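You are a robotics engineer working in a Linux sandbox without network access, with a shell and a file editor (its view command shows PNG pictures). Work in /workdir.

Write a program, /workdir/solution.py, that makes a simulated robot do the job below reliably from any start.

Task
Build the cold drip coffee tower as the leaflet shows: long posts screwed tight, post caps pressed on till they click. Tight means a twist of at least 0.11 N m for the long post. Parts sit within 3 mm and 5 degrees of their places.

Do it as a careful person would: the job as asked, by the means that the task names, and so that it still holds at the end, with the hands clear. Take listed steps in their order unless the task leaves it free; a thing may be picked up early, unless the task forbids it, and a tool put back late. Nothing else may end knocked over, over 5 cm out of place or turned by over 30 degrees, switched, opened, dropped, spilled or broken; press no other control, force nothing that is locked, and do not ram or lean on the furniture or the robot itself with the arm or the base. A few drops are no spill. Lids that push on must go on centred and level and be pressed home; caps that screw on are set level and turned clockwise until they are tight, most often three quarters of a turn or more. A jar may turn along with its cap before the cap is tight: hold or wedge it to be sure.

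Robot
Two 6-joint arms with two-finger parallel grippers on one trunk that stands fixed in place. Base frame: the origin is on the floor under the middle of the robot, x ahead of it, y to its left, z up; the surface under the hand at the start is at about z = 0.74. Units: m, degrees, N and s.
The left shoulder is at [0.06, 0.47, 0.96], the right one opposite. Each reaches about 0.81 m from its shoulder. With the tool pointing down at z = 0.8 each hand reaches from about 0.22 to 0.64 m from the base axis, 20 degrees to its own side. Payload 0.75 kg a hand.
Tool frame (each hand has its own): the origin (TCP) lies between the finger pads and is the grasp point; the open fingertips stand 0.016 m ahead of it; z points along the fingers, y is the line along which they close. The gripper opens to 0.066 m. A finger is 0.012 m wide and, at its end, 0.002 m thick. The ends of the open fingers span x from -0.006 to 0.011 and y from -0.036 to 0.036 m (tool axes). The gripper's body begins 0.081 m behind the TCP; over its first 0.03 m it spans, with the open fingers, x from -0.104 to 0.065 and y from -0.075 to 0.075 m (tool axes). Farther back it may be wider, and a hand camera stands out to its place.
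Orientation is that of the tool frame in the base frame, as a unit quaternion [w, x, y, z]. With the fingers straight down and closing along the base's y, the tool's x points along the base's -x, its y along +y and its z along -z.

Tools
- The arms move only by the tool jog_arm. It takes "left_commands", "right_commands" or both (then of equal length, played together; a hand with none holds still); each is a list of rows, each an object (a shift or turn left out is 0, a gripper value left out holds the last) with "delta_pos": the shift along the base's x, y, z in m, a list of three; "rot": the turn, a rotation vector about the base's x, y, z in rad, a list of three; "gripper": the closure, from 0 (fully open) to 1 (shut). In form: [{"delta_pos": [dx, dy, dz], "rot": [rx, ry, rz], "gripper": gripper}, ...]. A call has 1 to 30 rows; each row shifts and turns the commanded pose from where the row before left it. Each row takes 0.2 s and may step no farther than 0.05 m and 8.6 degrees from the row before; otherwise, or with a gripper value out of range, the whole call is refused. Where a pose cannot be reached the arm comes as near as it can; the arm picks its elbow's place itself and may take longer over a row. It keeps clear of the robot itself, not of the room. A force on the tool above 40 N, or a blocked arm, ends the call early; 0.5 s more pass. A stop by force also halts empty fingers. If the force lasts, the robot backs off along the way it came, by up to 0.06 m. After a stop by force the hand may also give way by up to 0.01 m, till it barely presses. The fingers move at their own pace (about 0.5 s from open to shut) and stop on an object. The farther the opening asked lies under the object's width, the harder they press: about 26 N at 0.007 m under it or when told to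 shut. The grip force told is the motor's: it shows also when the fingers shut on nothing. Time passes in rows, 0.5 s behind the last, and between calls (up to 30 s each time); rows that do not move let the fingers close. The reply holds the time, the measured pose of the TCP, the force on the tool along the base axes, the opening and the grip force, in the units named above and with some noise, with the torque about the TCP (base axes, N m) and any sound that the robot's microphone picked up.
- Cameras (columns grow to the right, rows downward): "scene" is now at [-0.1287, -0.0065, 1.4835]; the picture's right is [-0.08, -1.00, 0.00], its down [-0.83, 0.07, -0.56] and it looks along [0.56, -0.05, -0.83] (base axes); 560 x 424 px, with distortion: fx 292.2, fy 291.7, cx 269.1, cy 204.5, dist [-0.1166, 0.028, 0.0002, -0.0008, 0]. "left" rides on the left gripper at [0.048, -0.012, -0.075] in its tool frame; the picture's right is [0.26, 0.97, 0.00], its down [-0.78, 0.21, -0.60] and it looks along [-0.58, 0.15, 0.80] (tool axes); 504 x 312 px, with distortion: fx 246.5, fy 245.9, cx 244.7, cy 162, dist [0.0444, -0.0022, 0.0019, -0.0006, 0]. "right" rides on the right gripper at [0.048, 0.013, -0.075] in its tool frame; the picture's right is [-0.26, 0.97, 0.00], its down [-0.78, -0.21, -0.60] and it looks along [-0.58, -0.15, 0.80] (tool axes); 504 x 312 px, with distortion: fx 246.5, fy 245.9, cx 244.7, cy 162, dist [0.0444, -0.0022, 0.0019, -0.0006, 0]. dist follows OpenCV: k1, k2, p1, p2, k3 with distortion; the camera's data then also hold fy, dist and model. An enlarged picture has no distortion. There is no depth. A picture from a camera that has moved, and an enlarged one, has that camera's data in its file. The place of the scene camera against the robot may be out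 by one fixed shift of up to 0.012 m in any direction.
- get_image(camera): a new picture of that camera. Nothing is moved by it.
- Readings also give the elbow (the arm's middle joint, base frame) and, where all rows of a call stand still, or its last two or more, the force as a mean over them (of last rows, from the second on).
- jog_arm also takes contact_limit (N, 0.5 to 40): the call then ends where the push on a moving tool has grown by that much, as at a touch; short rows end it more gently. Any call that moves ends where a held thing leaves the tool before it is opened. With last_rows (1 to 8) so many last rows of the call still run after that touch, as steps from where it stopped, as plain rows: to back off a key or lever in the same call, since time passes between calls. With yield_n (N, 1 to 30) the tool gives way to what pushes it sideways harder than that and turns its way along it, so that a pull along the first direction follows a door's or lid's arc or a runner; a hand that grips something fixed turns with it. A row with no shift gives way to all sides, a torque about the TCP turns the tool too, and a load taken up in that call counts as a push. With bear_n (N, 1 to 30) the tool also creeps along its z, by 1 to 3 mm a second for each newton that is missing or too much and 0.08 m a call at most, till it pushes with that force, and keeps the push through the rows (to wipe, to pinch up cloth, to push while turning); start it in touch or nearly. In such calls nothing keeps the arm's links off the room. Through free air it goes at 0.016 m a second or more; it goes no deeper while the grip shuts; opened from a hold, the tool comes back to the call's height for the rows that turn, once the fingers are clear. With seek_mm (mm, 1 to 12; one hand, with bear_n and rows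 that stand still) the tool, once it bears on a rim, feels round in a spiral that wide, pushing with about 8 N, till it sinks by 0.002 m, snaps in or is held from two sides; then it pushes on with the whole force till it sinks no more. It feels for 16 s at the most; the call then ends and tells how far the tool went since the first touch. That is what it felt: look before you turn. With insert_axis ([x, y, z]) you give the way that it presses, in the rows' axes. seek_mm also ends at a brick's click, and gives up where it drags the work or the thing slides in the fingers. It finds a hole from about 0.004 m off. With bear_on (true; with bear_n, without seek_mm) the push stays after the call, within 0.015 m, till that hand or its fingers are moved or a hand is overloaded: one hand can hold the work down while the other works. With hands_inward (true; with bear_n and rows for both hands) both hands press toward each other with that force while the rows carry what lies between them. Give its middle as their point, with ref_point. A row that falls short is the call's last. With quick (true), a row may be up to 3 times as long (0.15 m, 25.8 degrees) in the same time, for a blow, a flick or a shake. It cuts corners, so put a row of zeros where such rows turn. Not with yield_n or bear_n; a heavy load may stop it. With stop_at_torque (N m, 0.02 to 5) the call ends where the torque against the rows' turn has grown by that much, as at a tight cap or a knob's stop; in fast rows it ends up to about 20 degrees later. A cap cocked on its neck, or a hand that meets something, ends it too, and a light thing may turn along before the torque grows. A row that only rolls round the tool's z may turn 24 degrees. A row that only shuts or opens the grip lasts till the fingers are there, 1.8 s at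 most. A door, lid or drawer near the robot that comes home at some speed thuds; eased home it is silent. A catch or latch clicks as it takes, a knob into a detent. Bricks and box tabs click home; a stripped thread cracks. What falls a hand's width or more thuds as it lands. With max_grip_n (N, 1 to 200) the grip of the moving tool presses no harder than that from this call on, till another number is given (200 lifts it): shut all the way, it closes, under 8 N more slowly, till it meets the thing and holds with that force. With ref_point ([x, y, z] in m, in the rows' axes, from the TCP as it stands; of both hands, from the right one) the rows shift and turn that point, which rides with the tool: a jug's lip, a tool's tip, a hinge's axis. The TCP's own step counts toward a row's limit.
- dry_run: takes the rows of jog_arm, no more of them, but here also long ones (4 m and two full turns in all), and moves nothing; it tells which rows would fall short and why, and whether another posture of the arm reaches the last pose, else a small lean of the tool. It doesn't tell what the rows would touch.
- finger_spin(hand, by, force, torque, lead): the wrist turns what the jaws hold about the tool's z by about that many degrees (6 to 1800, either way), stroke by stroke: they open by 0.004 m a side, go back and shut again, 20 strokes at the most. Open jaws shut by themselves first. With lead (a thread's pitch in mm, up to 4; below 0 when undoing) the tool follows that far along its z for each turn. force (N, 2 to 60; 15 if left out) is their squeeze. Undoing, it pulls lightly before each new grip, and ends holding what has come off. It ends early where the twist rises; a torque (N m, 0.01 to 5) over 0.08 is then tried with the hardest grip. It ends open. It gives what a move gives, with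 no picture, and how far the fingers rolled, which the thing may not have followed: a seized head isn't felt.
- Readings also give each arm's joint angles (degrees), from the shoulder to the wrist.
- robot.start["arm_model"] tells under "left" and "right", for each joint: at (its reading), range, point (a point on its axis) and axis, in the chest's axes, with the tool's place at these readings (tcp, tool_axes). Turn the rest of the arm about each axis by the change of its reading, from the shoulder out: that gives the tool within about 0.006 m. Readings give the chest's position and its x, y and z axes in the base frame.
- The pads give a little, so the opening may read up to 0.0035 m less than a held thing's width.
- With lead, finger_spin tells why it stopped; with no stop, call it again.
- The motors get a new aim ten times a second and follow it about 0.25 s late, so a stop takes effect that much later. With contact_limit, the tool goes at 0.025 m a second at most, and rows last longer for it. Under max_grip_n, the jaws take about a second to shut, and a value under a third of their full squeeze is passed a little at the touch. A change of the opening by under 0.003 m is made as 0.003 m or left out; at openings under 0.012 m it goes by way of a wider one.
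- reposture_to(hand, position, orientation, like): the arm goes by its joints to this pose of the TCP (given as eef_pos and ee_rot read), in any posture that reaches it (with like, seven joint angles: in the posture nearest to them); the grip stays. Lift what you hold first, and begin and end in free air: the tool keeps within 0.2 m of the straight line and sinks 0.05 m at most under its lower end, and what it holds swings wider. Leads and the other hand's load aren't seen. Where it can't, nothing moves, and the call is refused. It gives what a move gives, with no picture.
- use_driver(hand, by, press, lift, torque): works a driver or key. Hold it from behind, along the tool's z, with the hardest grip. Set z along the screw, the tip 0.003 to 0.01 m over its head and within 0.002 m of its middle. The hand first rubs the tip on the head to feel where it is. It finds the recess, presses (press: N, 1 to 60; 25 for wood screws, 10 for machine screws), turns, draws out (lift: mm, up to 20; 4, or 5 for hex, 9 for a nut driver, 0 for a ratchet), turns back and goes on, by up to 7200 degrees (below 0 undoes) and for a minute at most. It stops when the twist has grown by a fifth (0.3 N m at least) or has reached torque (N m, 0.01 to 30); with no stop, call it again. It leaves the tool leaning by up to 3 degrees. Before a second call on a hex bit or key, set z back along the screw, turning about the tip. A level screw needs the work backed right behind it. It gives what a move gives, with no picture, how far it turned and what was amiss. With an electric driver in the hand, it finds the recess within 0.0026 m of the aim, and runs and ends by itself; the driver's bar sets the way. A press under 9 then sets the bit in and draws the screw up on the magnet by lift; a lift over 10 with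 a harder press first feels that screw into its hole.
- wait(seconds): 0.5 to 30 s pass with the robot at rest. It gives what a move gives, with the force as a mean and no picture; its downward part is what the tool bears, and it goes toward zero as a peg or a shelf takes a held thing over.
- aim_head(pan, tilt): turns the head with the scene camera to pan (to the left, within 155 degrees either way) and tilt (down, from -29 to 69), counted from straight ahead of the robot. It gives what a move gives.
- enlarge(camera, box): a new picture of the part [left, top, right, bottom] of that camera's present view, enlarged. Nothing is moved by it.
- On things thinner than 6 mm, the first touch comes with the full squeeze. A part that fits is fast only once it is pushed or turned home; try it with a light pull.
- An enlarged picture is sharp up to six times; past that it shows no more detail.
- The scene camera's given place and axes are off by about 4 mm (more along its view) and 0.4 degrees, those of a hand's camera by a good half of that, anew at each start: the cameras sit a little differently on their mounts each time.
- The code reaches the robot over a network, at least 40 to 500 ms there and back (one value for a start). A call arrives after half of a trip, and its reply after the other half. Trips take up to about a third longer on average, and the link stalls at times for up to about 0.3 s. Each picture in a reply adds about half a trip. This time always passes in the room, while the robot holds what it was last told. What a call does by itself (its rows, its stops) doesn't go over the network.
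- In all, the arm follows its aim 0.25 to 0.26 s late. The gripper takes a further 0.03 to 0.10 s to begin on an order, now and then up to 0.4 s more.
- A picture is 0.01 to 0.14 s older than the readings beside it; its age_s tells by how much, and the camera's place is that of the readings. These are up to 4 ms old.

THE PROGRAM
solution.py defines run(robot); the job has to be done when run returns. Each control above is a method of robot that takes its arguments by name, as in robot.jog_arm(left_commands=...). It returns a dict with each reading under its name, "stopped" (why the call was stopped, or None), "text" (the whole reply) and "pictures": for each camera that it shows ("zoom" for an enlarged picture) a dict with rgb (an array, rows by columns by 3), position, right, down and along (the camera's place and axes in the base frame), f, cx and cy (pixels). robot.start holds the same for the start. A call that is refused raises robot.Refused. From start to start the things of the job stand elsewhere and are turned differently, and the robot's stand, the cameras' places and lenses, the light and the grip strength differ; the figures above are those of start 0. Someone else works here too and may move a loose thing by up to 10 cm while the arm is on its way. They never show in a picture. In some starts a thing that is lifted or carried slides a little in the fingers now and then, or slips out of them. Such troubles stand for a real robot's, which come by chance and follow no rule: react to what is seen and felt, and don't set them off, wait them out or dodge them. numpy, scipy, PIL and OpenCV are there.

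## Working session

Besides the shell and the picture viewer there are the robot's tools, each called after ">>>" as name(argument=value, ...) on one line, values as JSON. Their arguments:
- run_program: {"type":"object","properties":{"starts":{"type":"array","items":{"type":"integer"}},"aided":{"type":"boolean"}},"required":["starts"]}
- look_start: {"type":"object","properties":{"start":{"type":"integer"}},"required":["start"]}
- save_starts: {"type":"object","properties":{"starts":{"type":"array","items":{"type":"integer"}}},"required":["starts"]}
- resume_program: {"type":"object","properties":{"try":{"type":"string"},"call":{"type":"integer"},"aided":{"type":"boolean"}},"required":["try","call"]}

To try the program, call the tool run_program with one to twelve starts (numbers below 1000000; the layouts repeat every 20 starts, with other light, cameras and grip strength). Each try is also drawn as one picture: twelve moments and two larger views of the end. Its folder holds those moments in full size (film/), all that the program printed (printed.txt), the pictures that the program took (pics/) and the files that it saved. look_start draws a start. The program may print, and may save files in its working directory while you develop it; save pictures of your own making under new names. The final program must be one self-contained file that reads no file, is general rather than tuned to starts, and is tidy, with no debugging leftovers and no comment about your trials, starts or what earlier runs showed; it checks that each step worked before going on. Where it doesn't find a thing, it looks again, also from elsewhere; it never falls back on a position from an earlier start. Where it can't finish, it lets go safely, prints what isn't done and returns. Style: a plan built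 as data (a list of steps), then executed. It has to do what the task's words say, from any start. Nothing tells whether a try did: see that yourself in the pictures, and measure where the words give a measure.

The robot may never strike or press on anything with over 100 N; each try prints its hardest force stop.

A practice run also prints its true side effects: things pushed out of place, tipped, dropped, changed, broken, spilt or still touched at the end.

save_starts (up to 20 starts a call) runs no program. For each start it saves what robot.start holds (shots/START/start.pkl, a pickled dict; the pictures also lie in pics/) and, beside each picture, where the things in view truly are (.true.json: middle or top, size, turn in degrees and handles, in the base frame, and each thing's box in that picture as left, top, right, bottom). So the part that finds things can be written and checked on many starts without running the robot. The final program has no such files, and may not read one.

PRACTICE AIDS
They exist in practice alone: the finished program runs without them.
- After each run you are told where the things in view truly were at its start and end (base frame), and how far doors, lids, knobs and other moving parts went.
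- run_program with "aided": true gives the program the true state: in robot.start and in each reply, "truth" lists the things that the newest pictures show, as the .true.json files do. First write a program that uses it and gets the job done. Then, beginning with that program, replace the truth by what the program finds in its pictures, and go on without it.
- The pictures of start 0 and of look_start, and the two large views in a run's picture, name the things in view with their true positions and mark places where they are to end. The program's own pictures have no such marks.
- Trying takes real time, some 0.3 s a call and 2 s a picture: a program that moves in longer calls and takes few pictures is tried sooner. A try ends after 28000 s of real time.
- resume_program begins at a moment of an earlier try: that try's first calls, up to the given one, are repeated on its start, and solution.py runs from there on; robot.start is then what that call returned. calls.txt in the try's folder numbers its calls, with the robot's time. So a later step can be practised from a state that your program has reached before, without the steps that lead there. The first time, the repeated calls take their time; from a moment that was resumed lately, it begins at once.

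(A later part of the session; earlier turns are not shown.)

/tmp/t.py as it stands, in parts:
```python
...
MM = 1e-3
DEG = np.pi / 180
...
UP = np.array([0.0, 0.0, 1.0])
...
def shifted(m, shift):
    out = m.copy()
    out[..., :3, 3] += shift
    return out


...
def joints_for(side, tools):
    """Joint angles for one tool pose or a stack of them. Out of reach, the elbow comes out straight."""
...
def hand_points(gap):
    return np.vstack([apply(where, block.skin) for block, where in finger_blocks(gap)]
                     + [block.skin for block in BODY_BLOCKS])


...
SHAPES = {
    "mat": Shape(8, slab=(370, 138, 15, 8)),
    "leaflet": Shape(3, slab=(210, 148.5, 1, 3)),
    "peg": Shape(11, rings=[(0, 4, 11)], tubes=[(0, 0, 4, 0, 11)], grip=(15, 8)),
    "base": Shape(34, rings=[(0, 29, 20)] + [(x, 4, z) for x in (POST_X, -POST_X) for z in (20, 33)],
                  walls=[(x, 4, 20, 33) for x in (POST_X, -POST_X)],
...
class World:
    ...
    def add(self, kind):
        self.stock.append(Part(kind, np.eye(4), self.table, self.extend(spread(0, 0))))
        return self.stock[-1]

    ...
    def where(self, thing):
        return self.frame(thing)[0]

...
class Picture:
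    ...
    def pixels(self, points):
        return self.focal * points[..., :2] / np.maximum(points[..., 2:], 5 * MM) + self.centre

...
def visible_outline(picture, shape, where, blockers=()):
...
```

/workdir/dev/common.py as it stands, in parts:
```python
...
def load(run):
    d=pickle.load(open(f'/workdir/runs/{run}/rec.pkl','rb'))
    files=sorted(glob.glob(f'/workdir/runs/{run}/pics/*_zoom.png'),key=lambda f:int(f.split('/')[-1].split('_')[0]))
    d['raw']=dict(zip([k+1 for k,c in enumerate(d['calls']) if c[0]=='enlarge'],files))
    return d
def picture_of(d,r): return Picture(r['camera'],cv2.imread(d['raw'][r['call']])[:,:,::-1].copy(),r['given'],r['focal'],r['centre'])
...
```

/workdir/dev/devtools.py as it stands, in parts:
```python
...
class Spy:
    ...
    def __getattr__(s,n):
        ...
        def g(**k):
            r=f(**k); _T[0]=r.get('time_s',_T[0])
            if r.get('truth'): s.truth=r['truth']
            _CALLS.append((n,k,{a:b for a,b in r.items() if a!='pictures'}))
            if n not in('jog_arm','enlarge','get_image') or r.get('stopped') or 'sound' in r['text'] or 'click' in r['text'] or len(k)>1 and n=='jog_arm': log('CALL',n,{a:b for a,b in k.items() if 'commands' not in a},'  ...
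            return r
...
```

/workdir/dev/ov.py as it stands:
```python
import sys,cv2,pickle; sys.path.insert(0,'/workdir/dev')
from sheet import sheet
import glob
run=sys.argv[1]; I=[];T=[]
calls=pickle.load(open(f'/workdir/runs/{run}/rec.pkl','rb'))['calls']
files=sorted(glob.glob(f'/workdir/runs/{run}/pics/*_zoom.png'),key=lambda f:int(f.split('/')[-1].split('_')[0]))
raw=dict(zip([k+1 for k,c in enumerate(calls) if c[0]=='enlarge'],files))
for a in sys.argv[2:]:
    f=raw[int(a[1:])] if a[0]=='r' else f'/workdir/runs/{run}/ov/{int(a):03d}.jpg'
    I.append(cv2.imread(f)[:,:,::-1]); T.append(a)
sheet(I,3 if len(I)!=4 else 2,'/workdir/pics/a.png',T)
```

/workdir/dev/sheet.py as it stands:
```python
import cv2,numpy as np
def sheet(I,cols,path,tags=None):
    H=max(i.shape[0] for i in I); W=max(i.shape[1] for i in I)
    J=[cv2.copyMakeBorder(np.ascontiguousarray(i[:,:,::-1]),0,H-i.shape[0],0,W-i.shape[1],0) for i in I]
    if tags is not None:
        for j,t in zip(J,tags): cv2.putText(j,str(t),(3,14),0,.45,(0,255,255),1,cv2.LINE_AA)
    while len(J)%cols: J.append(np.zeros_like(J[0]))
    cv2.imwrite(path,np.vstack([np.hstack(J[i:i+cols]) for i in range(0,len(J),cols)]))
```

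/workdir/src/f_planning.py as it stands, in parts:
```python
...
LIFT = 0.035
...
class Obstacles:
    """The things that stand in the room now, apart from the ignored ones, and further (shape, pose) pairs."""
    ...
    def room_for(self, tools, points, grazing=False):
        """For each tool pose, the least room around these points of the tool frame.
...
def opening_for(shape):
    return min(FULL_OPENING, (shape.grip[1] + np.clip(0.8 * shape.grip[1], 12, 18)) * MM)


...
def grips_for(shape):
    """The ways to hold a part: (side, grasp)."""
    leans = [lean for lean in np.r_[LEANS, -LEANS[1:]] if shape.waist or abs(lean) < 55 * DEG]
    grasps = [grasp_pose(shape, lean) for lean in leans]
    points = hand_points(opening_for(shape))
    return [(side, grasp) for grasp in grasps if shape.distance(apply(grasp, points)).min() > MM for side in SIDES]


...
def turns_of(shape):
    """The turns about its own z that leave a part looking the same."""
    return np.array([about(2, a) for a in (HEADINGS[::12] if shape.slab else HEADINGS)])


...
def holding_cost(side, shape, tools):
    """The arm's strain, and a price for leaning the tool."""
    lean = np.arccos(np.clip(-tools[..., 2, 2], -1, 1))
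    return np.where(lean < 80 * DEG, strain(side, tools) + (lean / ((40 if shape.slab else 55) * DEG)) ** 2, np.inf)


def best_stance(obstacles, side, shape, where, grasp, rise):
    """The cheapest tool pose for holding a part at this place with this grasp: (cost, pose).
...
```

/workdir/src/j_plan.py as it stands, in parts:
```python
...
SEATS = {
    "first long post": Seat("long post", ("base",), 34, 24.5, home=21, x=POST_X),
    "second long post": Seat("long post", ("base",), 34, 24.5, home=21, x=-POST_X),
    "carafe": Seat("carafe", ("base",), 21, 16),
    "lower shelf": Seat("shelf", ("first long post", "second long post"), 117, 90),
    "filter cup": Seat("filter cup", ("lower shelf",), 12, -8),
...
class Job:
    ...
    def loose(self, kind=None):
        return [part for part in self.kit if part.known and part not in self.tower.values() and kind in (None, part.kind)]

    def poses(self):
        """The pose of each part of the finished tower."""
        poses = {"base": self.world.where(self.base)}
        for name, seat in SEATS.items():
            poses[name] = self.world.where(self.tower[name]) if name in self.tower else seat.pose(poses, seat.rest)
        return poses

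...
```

```bash
cd /workdir; python3 - <<'EOF'
import pickle
d=pickle.load(open('runs/014_start3/rec.pkl','rb'))['calls']
for k in (738,739,740,741):
    n,a,r=d[k-1]; print(k,n,{x:y for x,y in r.items() if x not in('text','truth')}); print('   TEXT',[l[:200] for l in r['text'].split('\n') if not l.startswith(('left_','right_','chest','truth'))])
keys=set()
for s in (0,2,3,5,7,8):
    d=pickle.load(open(f'runs/014_start{s}/rec.pkl','rb'))['calls']
    for k,(n,a,r) in enumerate(d):
        for x in r: keys.add(x)
        for l in r['text'].split('\n'):
            if not l.startswith(('left','right','chest','truth','time_s','head pan','stops so far','stopped in')): keys.add('TEXT '+l[:70])
print([k for k in keys][:60])
EOF
```

```text
738 jog_arm {'stopped': None, 'time_s': 1292.6, 'left_eef_pos': [0.303, 0.4694, 1.1083], 'left_ee_rot': [-0.01, 0.009, 1.0, 0.005], 'left_wrist_force': [0.0, -0.4, 0.3], 'left_torque': [-0.02, 0.05, 0.03], 'left_finger_gap': 0.066, 'left_grasp_force': 0.1, 'left_joint angles': [0.7, -20.5, 0.0, 101.6, -0.6, 100.0, -0.5], 'left_elbow': [0.0109, 0.471, 1.262], 'right_eef_pos': [0.4674, -0.0921, 0.987], 'right_ee_rot': [0.144, -0.358, 0.92, 0.063], 'right_wrist_force': [0.6, 0.5, 20.3], 'right_torque': [0.37, -0.34, 0.01], 'right_finger_gap': 0.0, 'right_grasp_force': 23.6, 'right_joint angles': [42.6, 28.2, 0.0, 65.4, 0.8, 68.3, -0.2], 'right_elbow': [0.203, -0.3391, 1.1961], "right joints allow a turn about the tool's z of": [170.0, -170.0], 'chest position': [-0.0005, 0.0001, 0.9598], 'chest axes': [[1.0, 0.0, 0.0003], [0.0, 1.0, 0.0], [-0.0003, 0.0, 1.0]], 'head pan, tilt': [0.1, 54.1], 'stops so far': '12, the hardest at 48 N'}
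   TEXT ['time_s: 1292.6', "right joints allow a turn about the tool's z of: [170.0, -170.0]", 'head pan, tilt: [0.1, 54.1]', 'stops so far: 12, the hardest at 48 N']
739 jog_arm {'stopped': None, 'time_s': 1294.0, 'left_eef_pos': [0.303, 0.4694, 1.1083], 'left_ee_rot': [-0.01, 0.009, 1.0, 0.005], 'left_wrist_force': [-0.1, -0.7, -0.5], 'left_torque': [0.01, 0.03, -0.03], 'left_finger_gap': 0.066, 'left_grasp_force': 0.1, 'left_joint angles': [0.7, -20.5, 0.0, 101.6, -0.6, 100.0, -0.5], 'left_elbow': [0.0109, 0.471, 1.262], 'right_eef_pos': [0.4671, -0.0922, 0.9866], 'right_ee_rot': [0.145, -0.359, 0.92, 0.06], 'right_wrist_force': [3.4, 2.6, 27.7], 'right_torque': [0.37, -0.34, 0.0], 'right_finger_gap': 0.0, 'right_grasp_force': 22.6, 'right_joint angles': [42.7, 28.2, 0.0, 65.6, 0.3, 68.2, 0.0], 'right_elbow': [0.2028, -0.3378, 1.1959], "right joints allow a turn about the tool's z of": [170.0, -170.0], 'chest position': [-0.0006, 0.0001, 0.9598], 'chest axes': [[1.0, 0.0, 0.0005], [0.0, 1.0, 0.0], [-0.0005, 0.0, 1.0]], 'head pan, tilt': [0.1, 54.1], 'heard': 'snap', 'stops so far': '12, the hardest at 48 N'}
   TEXT ['time_s: 1294.0', "right joints allow a turn about the tool's z of: [170.0, -170.0]", 'head pan, tilt: [0.1, 54.1]', 'heard: snap', 'stops so far: 12, the hardest at 48 N']
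740 jog_arm {'stopped': 'stopped in row 2 (right hand): the force on the tool passed its limit at 40 N (the readings are from after the stop); the commanded pose is now the measured one', 'time_s': 1295.5, 'left_eef_pos': [0.303, 0.4694, 1.1083], 'left_ee_rot': [-0.01, 0.009, 1.0, 0.005], 'left_wrist_force': [0.0, 0.6, 0.3], 'left_torque': [0.02, 0.04, 0.01], 'left_finger_gap': 0.066, 'left_grasp_force': 0.0, 'left_joint angles': [0.7, -20.5, 0.0, 101.6, -0.6, 100.0, -0.5], 'left_elbow': [0.0109, 0.471, 1.262], 'right_eef_pos': [0.4665, -0.092, 0.9869], 'right_ee_rot': [0.147, -0.36, 0.919, 0.06], 'right_wrist_force': [0.6, 0.9, -0.3], 'right_torque': [0.12, -0.01, 0.0], 'right_finger_gap': 0.0, 'right_grasp_force': 0.5, 'right_joint angles': [42.9, 28.0, 0.0, 65.9, 0.1, 67.9, 0.0], 'right_elbow': [0.2019, -0.338, 1.1971], "right joints allow a turn about the tool's z of": [170.0, -170.0], 'chest position': [-0.0002, 0.0001, 0.9598], 'chest axes': [[1.0, 0.0, 0.0], [0.0, 1.0, 0.0], [0.0, 0.0, 1.0]], 'head pan, tilt': [0.1, 54.1], 'stops so far': '13, the hardest at 48 N', 'stopped in row 2 (right hand)': 'the force on the tool passed its limit at 40 N (the readings are from after the stop); the commanded pose is now the measured one'}
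   TEXT ['time_s: 1295.5', "right joints allow a turn about the tool's z of: [170.0, -170.0]", 'head pan, tilt: [0.1, 54.1]', 'stops so far: 13, the hardest at 48 N', 'stopped in row 2 (right hand): the force on the tool passed its limit at 40 N (the readings are from after the stop); the commanded pose is now the measured one']
741 jog_arm {'stopped': 'stopped in row 2 (right hand): the force on the tool passed its limit at 40 N (the readings are from after the stop); the commanded pose is now the measured one', 'time_s': 1297.4, 'left_eef_pos': [0.303, 0.4694, 1.1083], 'left_ee_rot': [-0.01, 0.009, 1.0, 0.005], 'left_wrist_force': [0.4, -0.4, 0.2], 'left_torque': [0.03, 0.01, 0.0], 'left_finger_gap': 0.066, 'left_grasp_force': 0.0, 'left_joint angles': [0.7, -20.5, 0.0, 101.6, -0.6, 100.0, -0.5], 'left_elbow': [0.0109, 0.471, 1.262], 'right_eef_pos': [0.4659, -0.0929, 0.9866], 'right_ee_rot': [0.146, -0.361, 0.919, 0.059], 'right_wrist_force': [2.4, 1.3, 0.5], 'right_torque': [0.08, 0.07, -0.01], 'right_finger_gap': 0.0, 'right_grasp_force': 0.1, 'right_joint angles': [42.8, 27.8, 0.0, 66.2, 0.2, 67.9, -0.1], 'right_elbow': [0.2011, -0.339, 1.1982], "right joints allow a turn about the tool's z of": [170.0, -170.0], 'chest position': [-0.0002, 0.0001, 0.9598], 'chest axes': [[1.0, 0.0, 0.0], [0.0, 1.0, 0.0], [0.0, 0.0, 1.0]], 'head pan, tilt': [0.1, 54.1], 'stops so far': '14, the hardest at 48 N', 'stopped in row 2 (right hand)': 'the force on the tool passed its limit at 40 N (the readings are from after the stop); the commanded pose is now the measured one'}
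   TEXT ['time_s: 1297.4', "right joints allow a turn about the tool's z of: [170.0, -170.0]", 'head pan, tilt: [0.1, 54.1]', 'stops so far: 14, the hardest at 48 N', 'stopped in row 2 (right hand): the force on the tool passed its limit at 40 N (the readings are from after the stop); the commanded pose is now the measured one']
['4.26 times; it has an f, cx and cy of its own', '3.69 times; it has an f, cx and cy of its own', 'TEXT 4.12 times; it has an f, cx and cy of its own', 'TEXT 1.50 times; it has an f, cx and cy of its own', '1.53 times; it has an f, cx and cy of its own', 'TEXT 1.81 times; it has an f, cx and cy of its own', '5.91 times; it has an f, cx and cy of its own', '5.09 times; it has an f, cx and cy of its own', 'TEXT 2.53 times; it has an f, cx and cy of its own', 'TEXT 5.86 times; it has an f, cx and cy of its own', '2.52 times; it has an f, cx and cy of its own', '1.85 times; it has an f, cx and cy of its own', '3.73 times; it has an f, cx and cy of its own', '1.49 times; it has an f, cx and cy of its own', '5.40 times; it has an f, cx and cy of its own', 'chest position', '5.69 times; it has an f, cx and cy of its own', '1.21 times; it has an f, cx and cy of its own', '1.95 times; it has an f, cx and cy of its own', 'TEXT 4.68 times; it has an f, cx and cy of its own', 'TEXT 1.23 times; it has an f, cx and cy of its own', 'TEXT 1.54 times; it has an f, cx and cy of its own', 'TEXT 4.61 times; it has an f, cx and cy of its own', '1.11 times; it has an f, cx and cy of its own', 'TEXT 1.19 times; it has an f, cx and cy of its own', 'TEXT 1.45 times; it has an f, cx and cy of its own', 'TEXT 5.69 times; it has an f, cx and cy of its own', '1.63 times; it has an f, cx and cy of its own', '1.22 times; it has an f, cx and cy of its own', '5.13 times; it has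 an f, cx and cy of its own', '1.40 times; it has an f, cx and cy of its own', '1.33 times; it has an f, cx and cy of its own', '5.07 times; it has an f, cx and cy of its own', '5.00 times; it has an f, cx and cy of its own', 'truth', '1.99 times; it has an f, cx and cy of its own', 'TEXT 1.78 times; it has an f, cx and cy of its own', 'TEXT 4.30 times; it has an f, cx and cy of its own', 'TEXT 3.71 times; it has an f, cx and cy of its own', '1.08 times; it has an f, cx and cy of its own', '5.43 times; it has an f, cx and cy of its own', '5.94 times; it has an f, cx and cy of its own', 'TEXT 2.05 times; it has an f, cx and cy of its own', 'right_wrist_force', 'left_grasp_force', '1.86 times; it has an f, cx and cy of its own', 'TEXT 2.47 times; it has an f, cx and cy of its own', '1.54 times; it has an f, cx and cy of its own', '4.05 times; it has an f, cx and cy of its own', '4.74 times; it has an f, cx and cy of its own', '4.73 times; it has an f, cx and cy of its own', '2.23 times; it has an f, cx and cy of its own', 'TEXT 1.68 times; it has an f, cx and cy of its own', '4.54 times; it has an f, cx and cy of its own', 'TEXT 1.33 times; it has an f, cx and cy of its own', 'TEXT 5.44 times; it has an f, cx and cy of its own', '5.83 times; it has an f, cx and cy of its own', 'TEXT 5.92 times; it has an f, cx and cy of its own', '4.11 times; it has an f, cx and cy of its own', 'TEXT 1.16 times; it has an f, cx and cy of its own']
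```

```bash
cd /workdir; sed -i "s/or 'sound' in r\['text'\] or 'click' in r\['text'\]/or 'heard' in r/" dev/devtools.py; python3 - <<'EOF'
import pickle
for s in (0,2,3,5,7,8):
    d=pickle.load(open(f'runs/014_start{s}/rec.pkl','rb'))['calls']
    print(s,[(k+1,r['heard']) for k,(n,a,r) in enumerate(d) if 'heard' in r])
EOF
grep -n "^\[6\(0\|1\|2\).*look" runs/014_start3/log.txt | cut -c1-100 | head -20; python3 dev/ov.py 014_start3 r591 r594 r607 r620 r623 r642
```

```text
0 []
2 []
3 [(739, 'snap')]
5 []
7 []
8 []
54:[60 132] look right 250 *base:1.00/18/0.1 filter:0.87/140/0.3 *longpo:0.90/54/0.3
55:[61 132] look scene 1397 *base:0.84/245/0.6 *longpo:0.90/50/0.3
524:[601 1069] look right 617 *cap:0.96/46/1.2
525:[602 1069] look scene 1879 
528:[604 1074] look right 381 shelf:1.00/62/2.4 *shortp:0.90/30/0.8 *cap:0.92/50/0.7
529:[605 1074] look scene 1377 *base:0.97/103/1.0 *shortp:0.84/43/0.9 *cap:0.96/18/0.8
531:[607 1078] look right 381 shelf:0.99/76/0.9 *cap:0.93/48/0.8
532:[608 1078] look scene 1378 *base:0.95/103/1.0 *shortp:0.76/21/0.7 *cap:0.81/20/0.6
544:[620 1104] look right 388 shelf:1.00/96/2.8 filter:1.00/18/2.9 *cap:0.94/68/1.2
545:[621 1104] look scene 1395 *base:0.97/104/0.5 *cap:0.97/59/2.0
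549:[623 1108] look right 619 shelf:0.97/39/1.3 *cap:0.98/81/2.2
550:[624 1108] look scene 1828 *cap:0.97/61/0.9
```

View /workdir/pics/a.png

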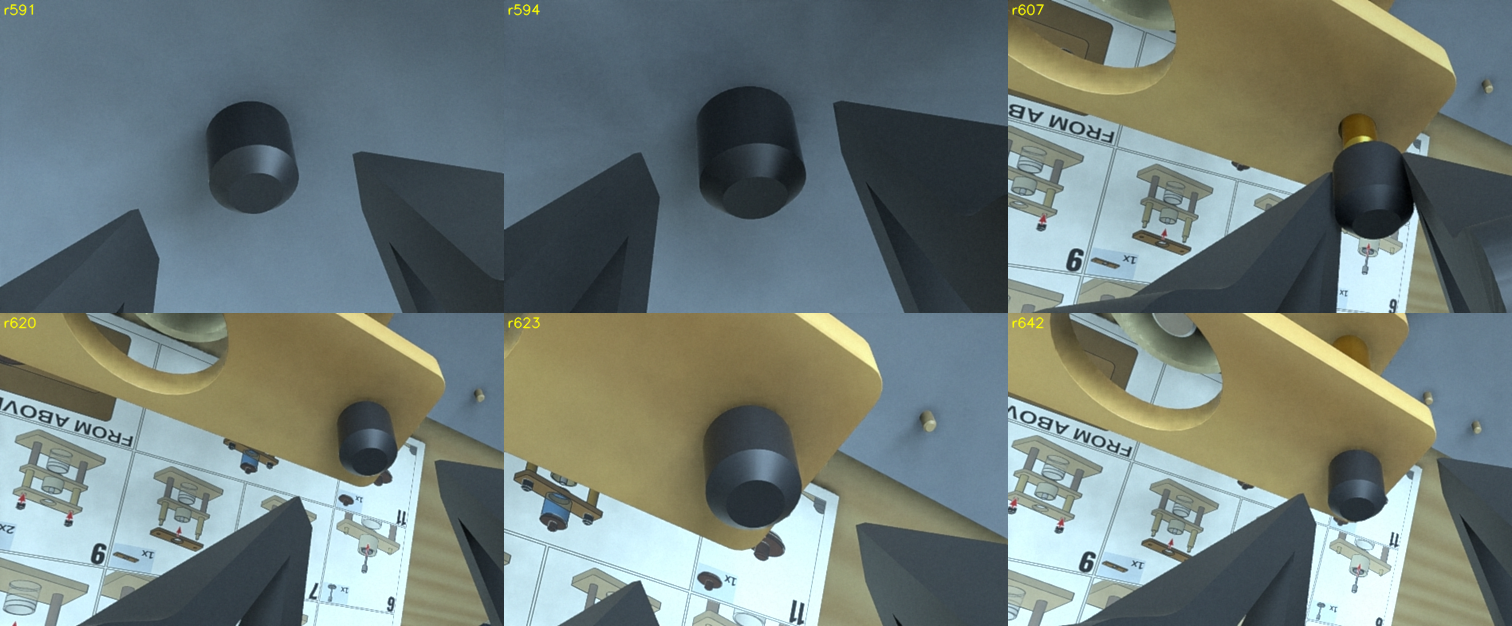

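```bash
cd /workdir; cat > dev/ckload.py <<'EOF'
import io,types
class _Q(pickle.Unpickler):
    def persistent_load(s,n): return None if n=='robot' else globals()[n]
def ckload(run,call=None):
    fs=sorted(glob.glob(f'/workdir/runs/{run}/ck/*.pkl'),key=lambda f:int(f.split('/')[-1][:-4]))
    f=fs[-1] if call is None else f'/workdir/runs/{run}/ck/{call}.pkl'
    return _Q(open(f,'rb')).load()
EOF
cat > dev/t8.py <<'EOF'
__name__='x'
exec(open('/workdir/dev/t6.py').read()); exec(open('/workdir/dev/ckload.py').read())
for run,name in (('014_start2','upper shelf'),('014_start5','first cap')):
    job=ckload(run); w=job.world; seat=SEATS[name]; goal=job.poses()[name]; p=job.loose(seat.kind)[0]; sh=p.shape
    print(run,goal[:3,3],[(q.kind,np.round(w.where(q)[:3,3],3).tolist()) for q in w.parts if q not in job.tower.values()])
    ob=Obstacles(w,[p]); rise=(seat.entry-seat.rest+20)*MM
    for side,g in grips_for(sh):
        if g[0,2]<-1e-6 and not sh.slab: continue
        tools=goal@turns_of(sh)@g; hc=holding_cost(side,sh,tools); hl=holding_cost(side,sh,shifted(tools,UP*rise)); k=np.argmin(np.minimum(hc,99)+np.minimum(hl,99))
        room=ob.room_for(tools,hand_points(opening_for(sh)),True)
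        if hc[k]<99: print(side,round(np.arccos(np.clip(-g[2,2],-1,1))/DEG),'cost %.1f'%best_stance(ob,side,sh,goal,g,rise)[0],'hc %.1f %.1f room %.1f'%(hc[k],hl[k],room[k]/MM), np.round(joints_for(side,tools[k])/DEG),'take',['%.1f'%best_stance(Obstacles(w,[q]),side,sh,w.where(q),g,LIFT)[0] for q in job.loose(seat.kind)])
EOF
python3 dev/t8.py; grep -n "SETBACK" -B14 runs/014_start7/log.txt | cut -c1-260 | head -52
```

```text
014_start2 [0.46 0.01 0.94] [('mat', [0.424, 0.012, 0.742]), ('leaflet', [0.683, -0.047, 0.873]), ('shelf', [0.499, -0.333, 0.748]), ('cap', [0.38, 0.255, 0.75]), ('cap', [0.378, -0.162, 0.747]), ('water cup', [0.343, -0.064, 0.749]), ('lid', [0.443, -0.163, 0.748]), ('peg', [0.515, 0.248, 0.751]), ('peg', [0.516, 0.188, 0.75]), ('peg', [0.525, -0.213, 0.748]), ('peg', [0.523, -0.153, 0.749])]
left 20 cost 2.5 hc 1.1 3.8 room 35.3 [-44.  46.  39. -14.  81.  46.] take ['inf']
left 30 cost 0.8 hc 0.7 0.9 room 34.4 [-41.  39.  55. -24.  67.  54.] take ['inf']
right 30 cost 1.9 hc 1.2 2.6 room 34.6 [ 43.  46.  42.  23.  72. -51.] take ['inf']
left 40 cost 1.3 hc 1.3 1.3 room 24.5 [-39.  35.  66. -36.  57.  65.] take ['inf']
right 40 cost 1.3 hc 1.3 1.3 room 24.6 [ 41.  40.  56.  35.  60. -61.] take ['inf']
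left 50 cost 2.2 hc 2.3 2.1 room 17.3 [-37.  33.  74. -52.  51.  79.] take ['inf']
right 50 cost 2.1 hc 2.2 2.1 room 17.4 [ 39.  38.  66.  50.  52. -75.] take ['inf']
left 20 cost 3.6 hc 2.3 5.0 room 35.3 [ -44.   46.   39.  -14.   81. -134.] take ['inf']
left 30 cost 1.7 hc 1.6 1.9 room 35.5 [ -41.   39.   55.  -24.   67. -126.] take ['inf']
right 30 cost 2.9 hc 2.1 3.7 room 35.5 [ 43.  46.  42.  23.  72. 129.] take ['inf']
left 40 cost 1.9 hc 1.9 2.0 room 36.0 [ -39.   35.   66.  -36.   57. -115.] take ['inf']
right 40 cost 2.0 hc 1.9 2.1 room 35.8 [ 41.  40.  56.  35.  60. 119.] take ['inf']
left 50 cost 2.5 hc 2.5 2.5 room 28.9 [ -37.   33.   74.  -52.   51. -101.] take ['inf']
right 50 cost 2.5 hc 2.5 2.5 room 29.0 [ 39.  38.  66.  50.  52. 105.] take ['inf']
014_start5 [0.42 0.04 0.96] [('mat', [0.412, -0.026, 0.743]), ('leaflet', [0.661, -0.044, 0.875]), ('cap', [0.452, -0.228, 0.748]), ('cap', [0.282, -0.086, 0.744]), ('water cup', [0.295, -0.166, 0.751]), ('lid', [0.344, -0.28, 0.752]), ('peg', [0.514, 0.201, 0.75]), ('peg', [0.513, 0.141, 0.75]), ('peg', [0.502, -0.201, 0.751]), ('peg', [0.502, -0.261, 0.751])]
left 10 cost 3.5 hc 0.1 0.5 room 5.3 [-50.  37.  50.  -1.  83.   5.] take ['inf', 'inf']
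left 20 cost 3.4 hc 0.1 0.1 room 5.1 [-49.  29.  66.  -2.  65.   6.] take ['inf', 'inf']
right 20 cost 5.9 hc 1.5 3.7 room 5.0 [55. 47. 34. -1. 79.  4.] take ['inf', 'inf']
left 30 cost 3.5 hc 0.3 0.3 room 5.3 [-49.  22.  79.  -4.  48.   7.] take ['inf', 'inf']
right 30 cost 3.6 hc 0.3 0.3 room 5.2 [55. 36. 57. -3. 57.  5.] take ['inf', 'inf']
left 40 cost 3.5 hc 0.6 0.5 room 5.7 [-48.  18.  90.  -7.  32.  10.] take ['inf', 'inf']
right 40 cost 3.5 hc 0.5 0.5 room 5.6 [55. 30. 71. -5. 39.  7.] take ['inf', 'inf']
left 50 cost 5.1 hc 1.5 1.4 room 4.6 [-59.  18.  96.  53.  34. -72.] take ['inf', 'inf']
right 50 cost 4.9 hc 1.3 1.1 room 4.5 [ 61.  27.  81. -39.  30.  52.] take ['inf', 'inf']
left 60 cost 6.0 hc 2.3 2.3 room 4.5 [ -69.   41.   63.   61.   83. -102.] take ['inf', 'inf']
right 60 cost 5.9 hc 2.2 2.1 room -4.1 [ 38.  44.  57.  62.  69. -91.] take ['inf', 'inf']
left 75 cost 6.9 hc 3.4 3.4 room 4.9 [-29.  52.  52. -73.  96. 106.] take ['inf', 'inf']
right 75 cost 6.9 hc 3.5 3.5 room 4.9 [ 73.  52.  51. -77.  79. 102.] take ['inf', 'inf']
230-[295 423] felt [0.23 0.22 0.29 0.21 0.05]
231-[298 425] look scene 1225 *base:0.98/171/0.6 *longpo:1.00/15/0.8
232-[300 428]   move right 1 q [31 36 78  1 64  8] dq [-0.15  0.11 -0.59  0.77  0.41 -0.83] dp [0.9 1.8 1.9] w --++-+ F [16 11 -4] 
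233-[301 430]   move right 9 q [31 31 71  1 76  8] dq [-0.07  0.36 -0.63  0.31  0.41 -0.28] dp [0.9 1.  0.1] w ---+++ F [ 0  1 -6] 
234-[301 430] SEATED? second long post [-0.2   0.31  0.18] 0.1 long post true [0.488, -0.211, 0.829] tilt 0 yaw 173.0 est-true [-2.  -0.3  0.3] tilt 0.1
235-[301 430] STEP put on: carafe cpu 43
236-[302 434]   move right 13 q [  1 -20 100   0  97   1] dq [ 0.37  0.33 -1.44 -0.21  0.44  0.32] dp [3.2 1.  6.1] w --+-+- F [9 1 4] 
237-[310 434] look scene 1400 mat:0.93/112/0.6 leafle:1.00/58/1.4 base:0.99/174/0.5 shelf:0.98/248/0.2 shelf:1.00/248/0.2 longpo:0.96/84/1.3 longpo:0.93/84/1.8 shortp:0.93/98/0.4 shortp:0.94/98/0.8 waterc:0.94/165/0.2 carafe:0.90/142/1.1 MOVED filter:0.96/179/
238-[310 434] SURVEY lost [] tower 3 base [ 475 -142  766] | carafe [ 371 -134  780] | shelf [574 285 748] t10 | filter  [514 144 774] | stem fi [424 139 774] | short p [ 571 -270  792] | short p [ 569 -330  792] | shelf [ 536 -471  753] t7 | cap [342 -51 754]
239-[310 434] SEATED? carafe [ 23.79 100.82 -17.8 ] 0.8 carafe true [0.374, -0.133, 0.781] tilt 0 yaw -3.0 est-true [-2.6 -1.  -0.6] tilt 0.8
240-[310 434] LEG carafe right  cost 0.0 grasp lean 0 from [ 372. -134.  747.] [ 48.  33.  93.  -1.  54. -12.] to [ 475. -142.  765.] [ 38.  44.  68.   0.  68. -15.]
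241-[311 441]   move right 15 q [ 48  27  92  -1  58 -11] dq [-0.15 -0.55  1.27  0.1  -0.56  0.14] dp [-2.5 -4.1 -1.5] w ++---- F [-6 -8  2] 
242-[313 442] look right 374 base:0.92/63/2.3 !*carafe:0.30/132/2.2
243-[314 442] look scene 1108 !*carafe:0.39/72/2.8
244:[314 442] SETBACK put on: carafe the carafe is not where it was
--
611-[721 908]   move right 4 q [56 40 89  1 40 -5] dq [ 0.04  0.12 -0.46  0.02  0.26 -0.24] dp [0.7 1.7 0.9] w ++-+-- F [ -6 -10   4] 
612-[722 909]   move right 1 q [56 40 90  1 39 -5] dq [ 0.03  0.13 -0.04  0.03 -0.17 -0.27] dp [-0.   0.5 -0.9] w +-++-+ F [ 9 12 -6] 
613-[724 910] look right 540 *cap:0.97/47/1.1
614-[725 912]   move right 5 q [56 39 90  1 41 -5] dq [ 0.03  0.39  0.02  0.13  0.3  -0.07] dp [-1.8 -1.7 -3.7] w +--+++ F [ 0  1 -8] 
615-[726 914]   move right 3 q [56 36 89  1 44 -5] dq [ 0.08  0.09 -0.22 -0.24  0.05  0.18] dp [0.4 0.9 0.2] w +---++ F [ 1  0 -8] 
616-[727 914] look right 617 *cap:0.98/47/0.2
617-[728 914] look scene 1487 
618-[728 914] picked [ 0.07 -0.1   0.2  -0.19  0.48 -1.02] 0.0186 cap true [0.345, -0.05, 0.793] tilt 0 yaw 60.0 est-true [-1.6 -1.  -1. ] tilt 0.1
619-[729 918]   move right 14 q [45 41 40 -1 88  6] dq [ 0.15  1.7  -3.   -0.05  1.41 -0.03] dp [ 2.1  4.  -0.4] w -++--+ F [3 4 5] 
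620-[730 918] look right 388 shelf:0.99/105/1.6 *shortp:0.90/30/0.7 filter:0.88/24/1.3 stemfi:0.77/22/0.8 *cap:0.93/45/1.0
621-[731 918] look scene 1100 *base:0.99/139/0.5 *shortp:0.89/42/1.2 *cap:0.95/24/0.4
622-[732 920]   move right 4 q [45 39 45 -1 85  7] dq [-0.    0.03  0.21  0.01 -0.28  0.31] dp [ 0.3  0.3 -1.3] w --++-+ F [15 15  2] 
623-[733 920] look right 383 shelf:0.98/123/1.2 filter:0.91/28/0.7 stemfi:0.83/18/0.9 *cap:0.95/44/0.5
624-[734 920] look scene 1100 *base:0.98/133/0.5 *shortp:0.90/29/0.6 MOVED *cap:0.92/36/3.9
625:[734 920] SETBACK put on: first cap a pose is out of reach of the right arm
626-[737 924]   move right 8 q [45 39 38 -1 92  7] dq [ 0.04 -0.29 -0.06 -0.06 -0.    0.13] dp [-0.2 -0.   3.3] w 0+-0+- F [-18 -16  -7] 
627-[737 924] STEP put on: first cap cpu 104
628:[737 924] SETBACK put on: first cap there is no room to put the cap down
629-[739 928] STEP put on: first cap cpu 106
630:[739 928] SETBACK put on: first cap there is no room to put the cap down
631-[741 933] STEP put on: first cap cpu 109
632:[741 933] SETBACK put on: first cap there is no room to put the cap down
633-[743 937] STEP put on: first cap cpu 112
634:[743 937] SETBACK put on: first cap there is no room to put the cap down
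635-[745 941] STEP put on: first cap cpu 114
636:[745 941] SETBACK put on: first cap there is no room to put the cap down
```

```bash
cd /workdir; grep "SURVEY" runs/014_start5/log.txt | sed 's/SURVEY lost//' | grep -o "^\[[0-9 ]*\]\|base \[[^]]*\]\|cap \[[^]]*\][ t0-9]*\|lid \[[^]]*\][ t0-9]*" | tr '\n' ' ' | sed 's/ \[\([0-9]* [0-9]*\)\] base/\n[\1] base/g' | head -14; echo; grep -h "look scene 1400" runs/014_start5/log.txt | grep -o "MOVED [a-z]*" | sort | uniq -c; for s in 0 8; do echo == $s; awk '/SETBACK press/{f=1} f' runs/014_start$s/log.txt | grep -v "  move" | cut -c1-330 | head -12; done
```

```text
[13 8] base [465 -47 767] cap [ 447 -228  757]  cap [277 -86 756]  lid [ 343 -281  762]
[65 121] base [457 -29 768] cap [ 449 -227  758]  cap [281 -84 754]  lid [ 346 -280  762]
[178 291] base [451 -27 769] cap [ 449 -227  759]  cap [280 -85 756]  lid [ 345 -281  762]
[286 455] base [448 -29 770] cap [ 449 -229  759]  cap [279 -86 757]  lid [ 345 -282  763]
[347 548] base [448 -29 770] cap [ 449 -229  758]  cap [279 -86 756]  lid [ 345 -282  762]
[389 600] base [449 -28 770] cap [ 450 -227  759]  cap [280 -85 756]  lid [ 343 -279  767]
[429 653] base [448 -27 770] cap [ 450 -227  758]  cap [280 -84 756]  lid [ 343 -279  766]
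[474 714] base [449 -28 770] cap [ 451 -228  758]  cap [281 -85 755]  lid [ 344 -280  766]
[515 767] base [449 -28 771] cap [ 451 -228  759]  cap [281 -85 755]  lid [ 344 -280  767]
[557 818] base [449 -28 770] cap [ 451 -228  758]  cap [281 -85 755]  lid [ 344 -280  767]
[596 875] base [449 -28 770] cap [ 452 -228  758]  cap [281 -86 754]  lid [ 344 -280  766]
[607 884] base [449 -28 770] cap [ 451 -228  758]  cap [281 -86 754]  lid [ 344 -280  766]
[618 893] base [449 -28 770] cap [ 452 -228  758]  cap [281 -86 754]  lid [ 344 -280  766]
[629 901] base [449 -28 770] cap [ 452 -228  758]  cap [281 -86 754]  lid [ 344 -280  766]

      2 MOVED cap
      1 MOVED shortp
      2 MOVED stemfi
== 0
[633 1120] SETBACK press home: first cap the cap has not clicked home
[638 1133] STEP press home: first cap cpu 86
[647 1137] DOUBT shelf 0.3274483 209
[647 1137] DOUBT short post 0.27650717 38
[647 1137] DOUBT short post 0.29464975 84
[647 1137] look scene 1400 mat:0.95/130/0.3 leafle:1.00/34/0.9 base:1.00/118/0.7 shelf:0.97/34/2.2 shelf:0.99/121/1.5 MOVED waterc:0.85/163/1.2 carafe:0.83/61/0.8 filter:0.82/124/1.1 stemfi:0.82/86/0.5 lid:0.79/144/0.3 cap:0.92/82/0.9
[647 1137] SURVEY lost ['short post', 'short post'] tower 8 base [416  -8 768] | shelf [ 633 -152  747] | cap [293  99 758] | water c [ 391 -164  786] | lid [ 329 -254  763]
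[647 1137] STEP put on: first short post cpu 112
[649 1173] look right 362 base:1.00/28/1.7 !*shortp:0.50/21/0.6 !*shortp:0.49/41/4.3 !*shortp:0.50/20/2.1 !*shortp:0.54/26/0.1 !*shortp:0.41/32/0.8 !*shortp:0.39/39/1.6 !*shortp:0.30/46/1.0 !*shortp:0.42/49/2.2 !*shortp:0.56/61/1.0 !*shortp:0.42/60/2.8 !*shortp:0.50/54/1.4 !*shortp:0.46/34/1.8 !*shortp:0.43/63/1.3 !*shortp:0.58/
[651 1180] look right 362 base:1.00/18/0.8 waterc:0.93/135/0.4 lid:0.79/19/0.5 !*shortp:0.53/25/1.5 *shortp:0.77/31/2.3 !*shortp:0.59/41/3.3 *shortp:0.75/33/2.6 *shortp:0.87/15/2.2
[653 1185] look right 362 lid:0.79/132/1.3 !*shortp:0.45/47/1.4 !*shortp:0.52/17/2.5 !*shortp:0.46/38/2.1 !*shortp:0.52/17/0.7 !*shortp:0.26/38/1.1 !*shortp:0.09/16/0.1 !*shortp:0.45/32/2.9 !*shortp:0.37/27/2.5 !*shortp:0.32/54/2.1 !*shortp:0.58/20/0.8 !*shortp:0.55/55/1.9 !*shortp:0.51/27/1.8 !*shortp:0.57/36/1.4 !*shortp:0.56/
[656 1201] look left 362 base:1.00/40/0.2 !*shortp:0.00/18/0.2 !*shortp:0.00/15/0.0 !*shortp:0.44/20/2.8 *shortp:0.77/26/1.5 !*shortp:0.20/17/0.7 *shortp:0.72/29/1.6 !*shortp:0.59/42/5.3 !*shortp:0.62/42/5.3 !*shortp:0.28/15/2.6 !*shortp:0.60/42/5.3
== 8
[589 759] SETBACK press home: first cap the cap has not clicked home
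[594 767] STEP press home: first cap cpu 84
[603 771] DOUBT shelf 0.33578792 210
[603 771] DOUBT short post 0.26800156 39
[603 771] DOUBT short post 0.33772126 84
[603 771] look scene 1400 mat:0.95/130/0.4 leafle:0.88/34/0.8 base:0.99/130/0.5 shelf:1.00/121/2.8 waterc:0.94/160/0.2 carafe:0.92/62/0.7 filter:0.77/119/1.8 stemfi:0.74/88/0.6 MOVED lid:0.77/144/2.6 cap:0.91/82/0.6
[603 771] SURVEY lost ['short post', 'short post', 'shelf'] tower 8 base [456 -13 764] | cap [ 438 -171  755] | water c [304 -85 781] | lid [ 353 -260  760]
[603 771] STEP put on: first short post cpu 114
[605 806] look right 362 base:0.98/43/2.2 waterc:0.95/98/0.9 !*shortp:0.40/30/2.6 !*shortp:0.38/26/1.7 !*shortp:0.50/46/1.5 !*shortp:0.57/19/1.2 !*shortp:0.45/17/0.7 !*shortp:0.56/16/1.9 !*shortp:0.60/58/3.1 !*shortp:0.55/73/2.0 *shortp:0.67/67/1.4 !*shortp:0.26/32/0.7 !*shortp:0.54/68/1.6 *shortp:0.73/49/2.7 !*shortp:0.53/30/3.
[607 811] look right 362 base:1.00/31/1.5 lid:0.94/17/0.6 cap:0.94/81/1.1 !*shortp:0.30/44/1.1 !*shortp:0.40/17/2.0 !*shortp:0.62/28/1.2 !*shortp:0.63/35/3.0 *shortp:0.70/37/3.9 !*shortp:0.63/30/2.7 !*shortp:0.37/18/1.3 *shortp:0.90/20/2.9 !*shortp:0.37/66/2.9
[609 816] look right 362 lid:0.87/114/0.4 !*shortp:0.71/15/0.3 !*shortp:0.64/46/2.4 !*shortp:0.71/14/2.6 !*shortp:0.29/31/2.1 !*shortp:0.34/44/1.8 !*shortp:0.52/33/2.3 !*shortp:0.29/58/1.8 !*shortp:0.37/36/2.8 !*shortp:0.55/18/2.7 !*shortp:0.42/23/1.2 *shortp:0.68/39/2.0 !*shortp:0.63/46/2.8 !*shortp:0.21/38/1.8 !*shortp:0.60/46
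[612 831] look left 362 base:0.98/47/1.1 !longpo:0.57/14/0.4 !*shortp:0.25/16/0.4 !*shortp:0.47/35/3.9 !*shortp:0.60/45/2.1 !*shortp:0.60/59/2.3 !*shortp:0.16/30/1.8 !*shortp:0.62/60/2.8 !*shortp:0.56/48/1.0 !*shortp:0.60/59/2.1 !*shortp:0.18/16/0.9
```

```bash
cd /workdir; grep -h -o "^\[[0-9]* [0-9]*\] look \(left\|right\) [0-9]*.*lid:0\.[0-9]*/1[0-9][0-9]" runs/014_start8/log.txt | cut -c1-30 | head -12; cat dev/rings.sh | head -50
```

```text
[609 816] look right 362 lid:0
[644 931] look right 362 lid:0
[677 1039] look right 362 lid:
#!/bin/bash
# usage: rings.sh "kind1,kind2" runs...
IFS=, read -ra K <<< "$1"; shift
for k in "${K[@]}"; do python3 /workdir/dev/rings.py "$k" "$@"; done
python3 - "${K[@]}" <<'P'
import cv2,sys,numpy as np
I=[cv2.imread('/workdir/pics/ring_%s.png'%k.replace(' ','_')) for k in sys.argv[1:]]
H=max(i.shape[0] for i in I); cv2.imwrite('/workdir/pics/a.png',np.hstack([np.pad(i,((H-i.shape[0],0),(0,6),(0,0))) for i in I]))
P
```

```bash
cd /workdir; cat > dev/t9.py <<'EOF'
exec(open('/workdir/dev/common.py').read())
kind=sys.argv[1]; out=[]
for run in sys.argv[2:]:
    d=load(run)
    for r in d['rec']:
        if r['camera']=='scene' or r['call'] not in d['raw']: continue
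        for i,W,s,c,g in r['fits']:
            if i>=0 and r['parts'][i][0]==kind and c>110 and s>.6: out.append((r['focal']/W[2,3],run,r,W,d))
out.sort(key=lambda x:-x[0]); I=[];T=[]
for sc,run,r,W,d in out[:6]:
    p=picture_of(d,r); o=visible_outline(p,SHAPES[kind],W); c=o.pixels.mean(0); h=max(np.ptp(o.pixels,axis=0))*.62; z=250/h
    M=np.array([[z,0,250-z*c[0]],[0,z,250-z*c[1]]]); im=cv2.warpAffine(p.rgb,M,(500,500),flags=cv2.INTER_CUBIC); im=np.clip(im*1.5,0,255).astype(np.uint8)
    for x,y in o.pixels@M[:,:2].T+M[:,2]: cv2.circle(im,(int(x*16),int(y*16)),16,(0,255,0),-1,cv2.LINE_AA,4)
    I.append(im); T.append('%s %d'%(run,r['call']))
sheet(I,3,'/workdir/pics/a.png',T)
EOF
python3 dev/t9.py lid 014_start0 014_start8 014_start3 014_start5 014_start7 014_start2
```

```text
(no output)
```

View /workdir/pics/a.png

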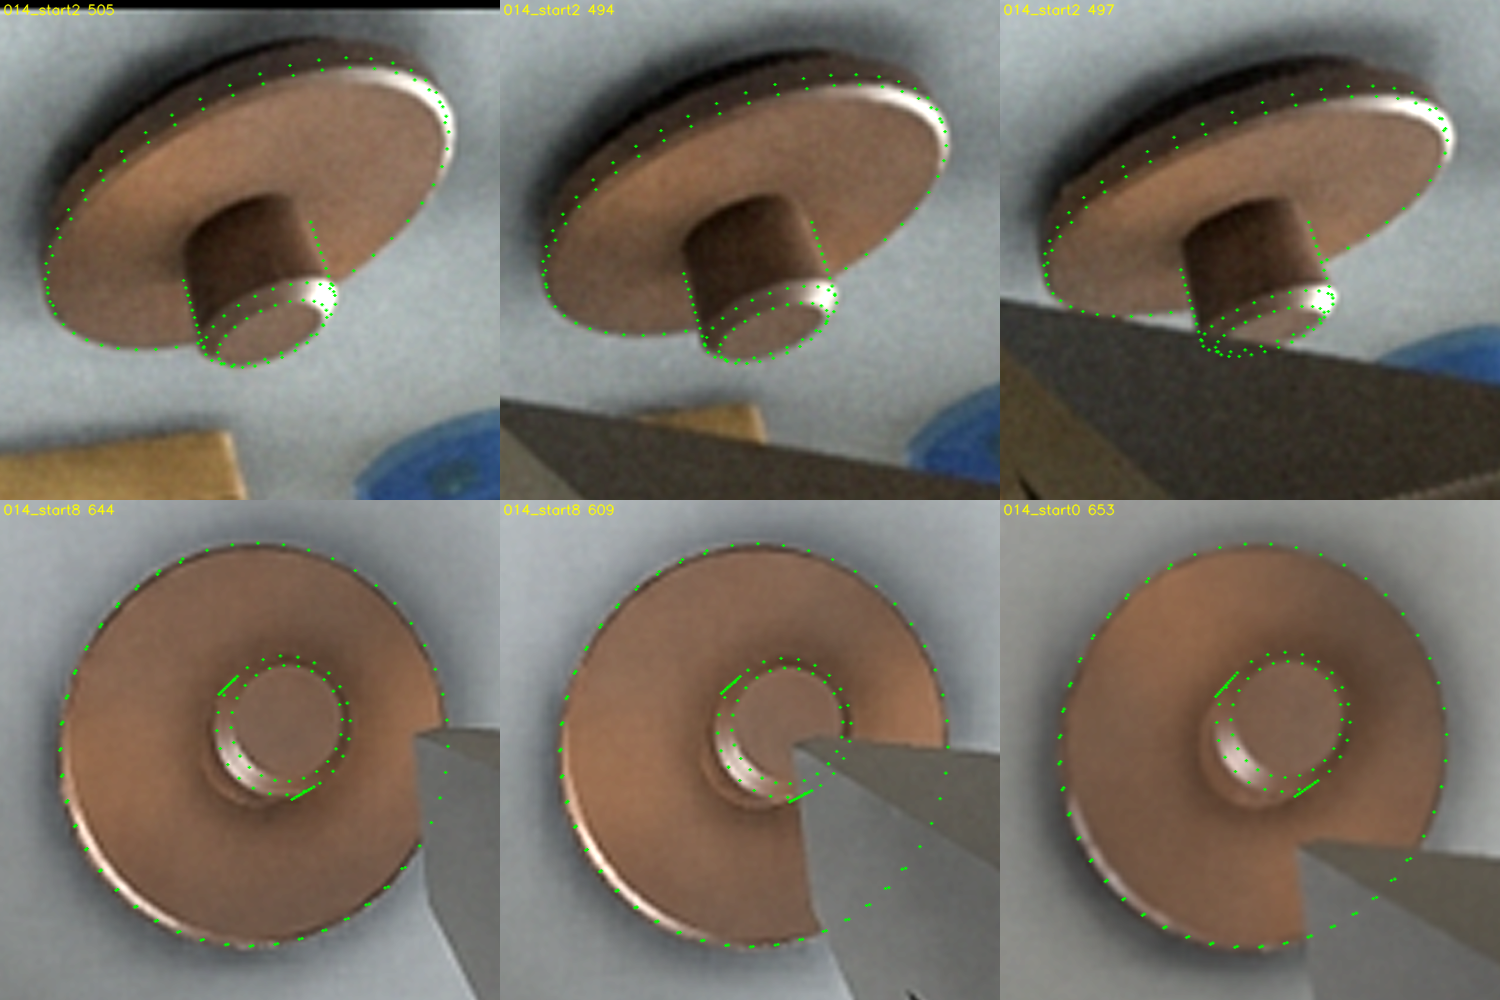

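```bash
cd /workdir; cat dev/rings.py; timeout 500 bash dev/rings.sh "lid" 014_start0 014_start8 014_start3 014_start5 014_start7 014_start2 2>&1 | tail -30
```

```text
exec(open('/workdir/dev/common.py').read())
import copy
kind=sys.argv[1]; runs=sys.argv[2:]
S=copy.deepcopy(SHAPES[kind])
if 'cup' in kind: S.tubes=[S.tubes[0]]
R=np.arange(1,32,.25); Z=np.arange(-3,S.height+4,.25)
if kind=='base': Z=np.arange(8,38,.25)
acc=np.zeros((len(Z),len(R))); cnt=acc.copy(); n=0
a=np.arange(48)*2*np.pi/48
rr,zz,aa=np.meshgrid(R,Z,a)
P=np.stack([rr*np.cos(aa),rr*np.sin(aa),zz],-1).reshape(-1,3)*MM
Tn=np.stack([-np.sin(aa),np.cos(aa),0*aa],-1).reshape(-1,3)
for run in runs:
    d=load(run)
    for r in d['rec']:
        for i,W,sup,c,good in r['fits']:
            if not good or r['parts'][i][0]!=kind or r['call'] not in d['raw'] or sup<.8 or c<45: continue
            if r['focal']/W[2,3]*MM<1.7 or r['call']<16: continue
            if n>=45: break
            pic=picture_of(d,r); eye=inverse(W)[:3,3]
            vis=~S.hides(P,eye,grown=-1.2)
            px=pic.pixels(apply(W,P)); t=pic.pixels(apply(W,P+1e-4*Tn))-px; t/=norm(t)[:,None]+1e-9; nr=t@[[0,1],[-1,0]]
            vis&=pic.shows(px)
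            sh=(len(Z),len(R)*48,2)
            g=norm(pic.sample((px+.7*nr).reshape(sh))-pic.sample((px-.7*nr).reshape(sh))).reshape(-1)
            g=np.minimum(g,25)*vis
            acc+=g.reshape(len(Z),len(R),48).sum(-1); cnt+=vis.reshape(len(Z),len(R),48).sum(-1); n+=1
m=acc/(cnt+30); print(kind,n)
from scipy.ndimage import maximum_filter
pk=np.argwhere((m==maximum_filter(m,9))&(m>.3*m.max()))
print([(float(R[j]),float(Z[i]),round(float(m[i,j]),1)) for i,j in sorted(pk,key=lambda p:-m[p[0],p[1]])[:14]])
im=cv2.resize((np.clip(m/m.max(),0,1)**.8*255).astype(np.uint8)[::-1],None,fx=3,fy=3,interpolation=cv2.INTER_NEAREST); im=cv2.cvtColor(im,cv2.COLOR_GRAY2BGR)
for x,r,z in S.rings:
    if x==0: cv2.circle(im,(int((r-R[0])*12+1),int((Z[-1]-z)*12+1)),4,(0,0,255),1)
cv2.imwrite('/workdir/pics/ring_%s.png'%kind.replace(' ','_'),im)
lid 1
[(9.0, 25.25, 8.8), (7.0, 27.75, 7.4), (7.5, 21.25, 7.0), (27.0, 10.5, 5.8), (26.25, 8.0, 5.7), (8.5, 12.5, 5.7), (24.5, 2.5, 5.4), (25.0, 4.5, 5.3), (28.25, 14.25, 5.1), (23.75, -1.5, 4.8), (29.0, 16.25, 4.8), (29.0, 1.0, 4.4), (31.75, 24.75, 4.3), (28.0, -3.0, 4.3)]
```

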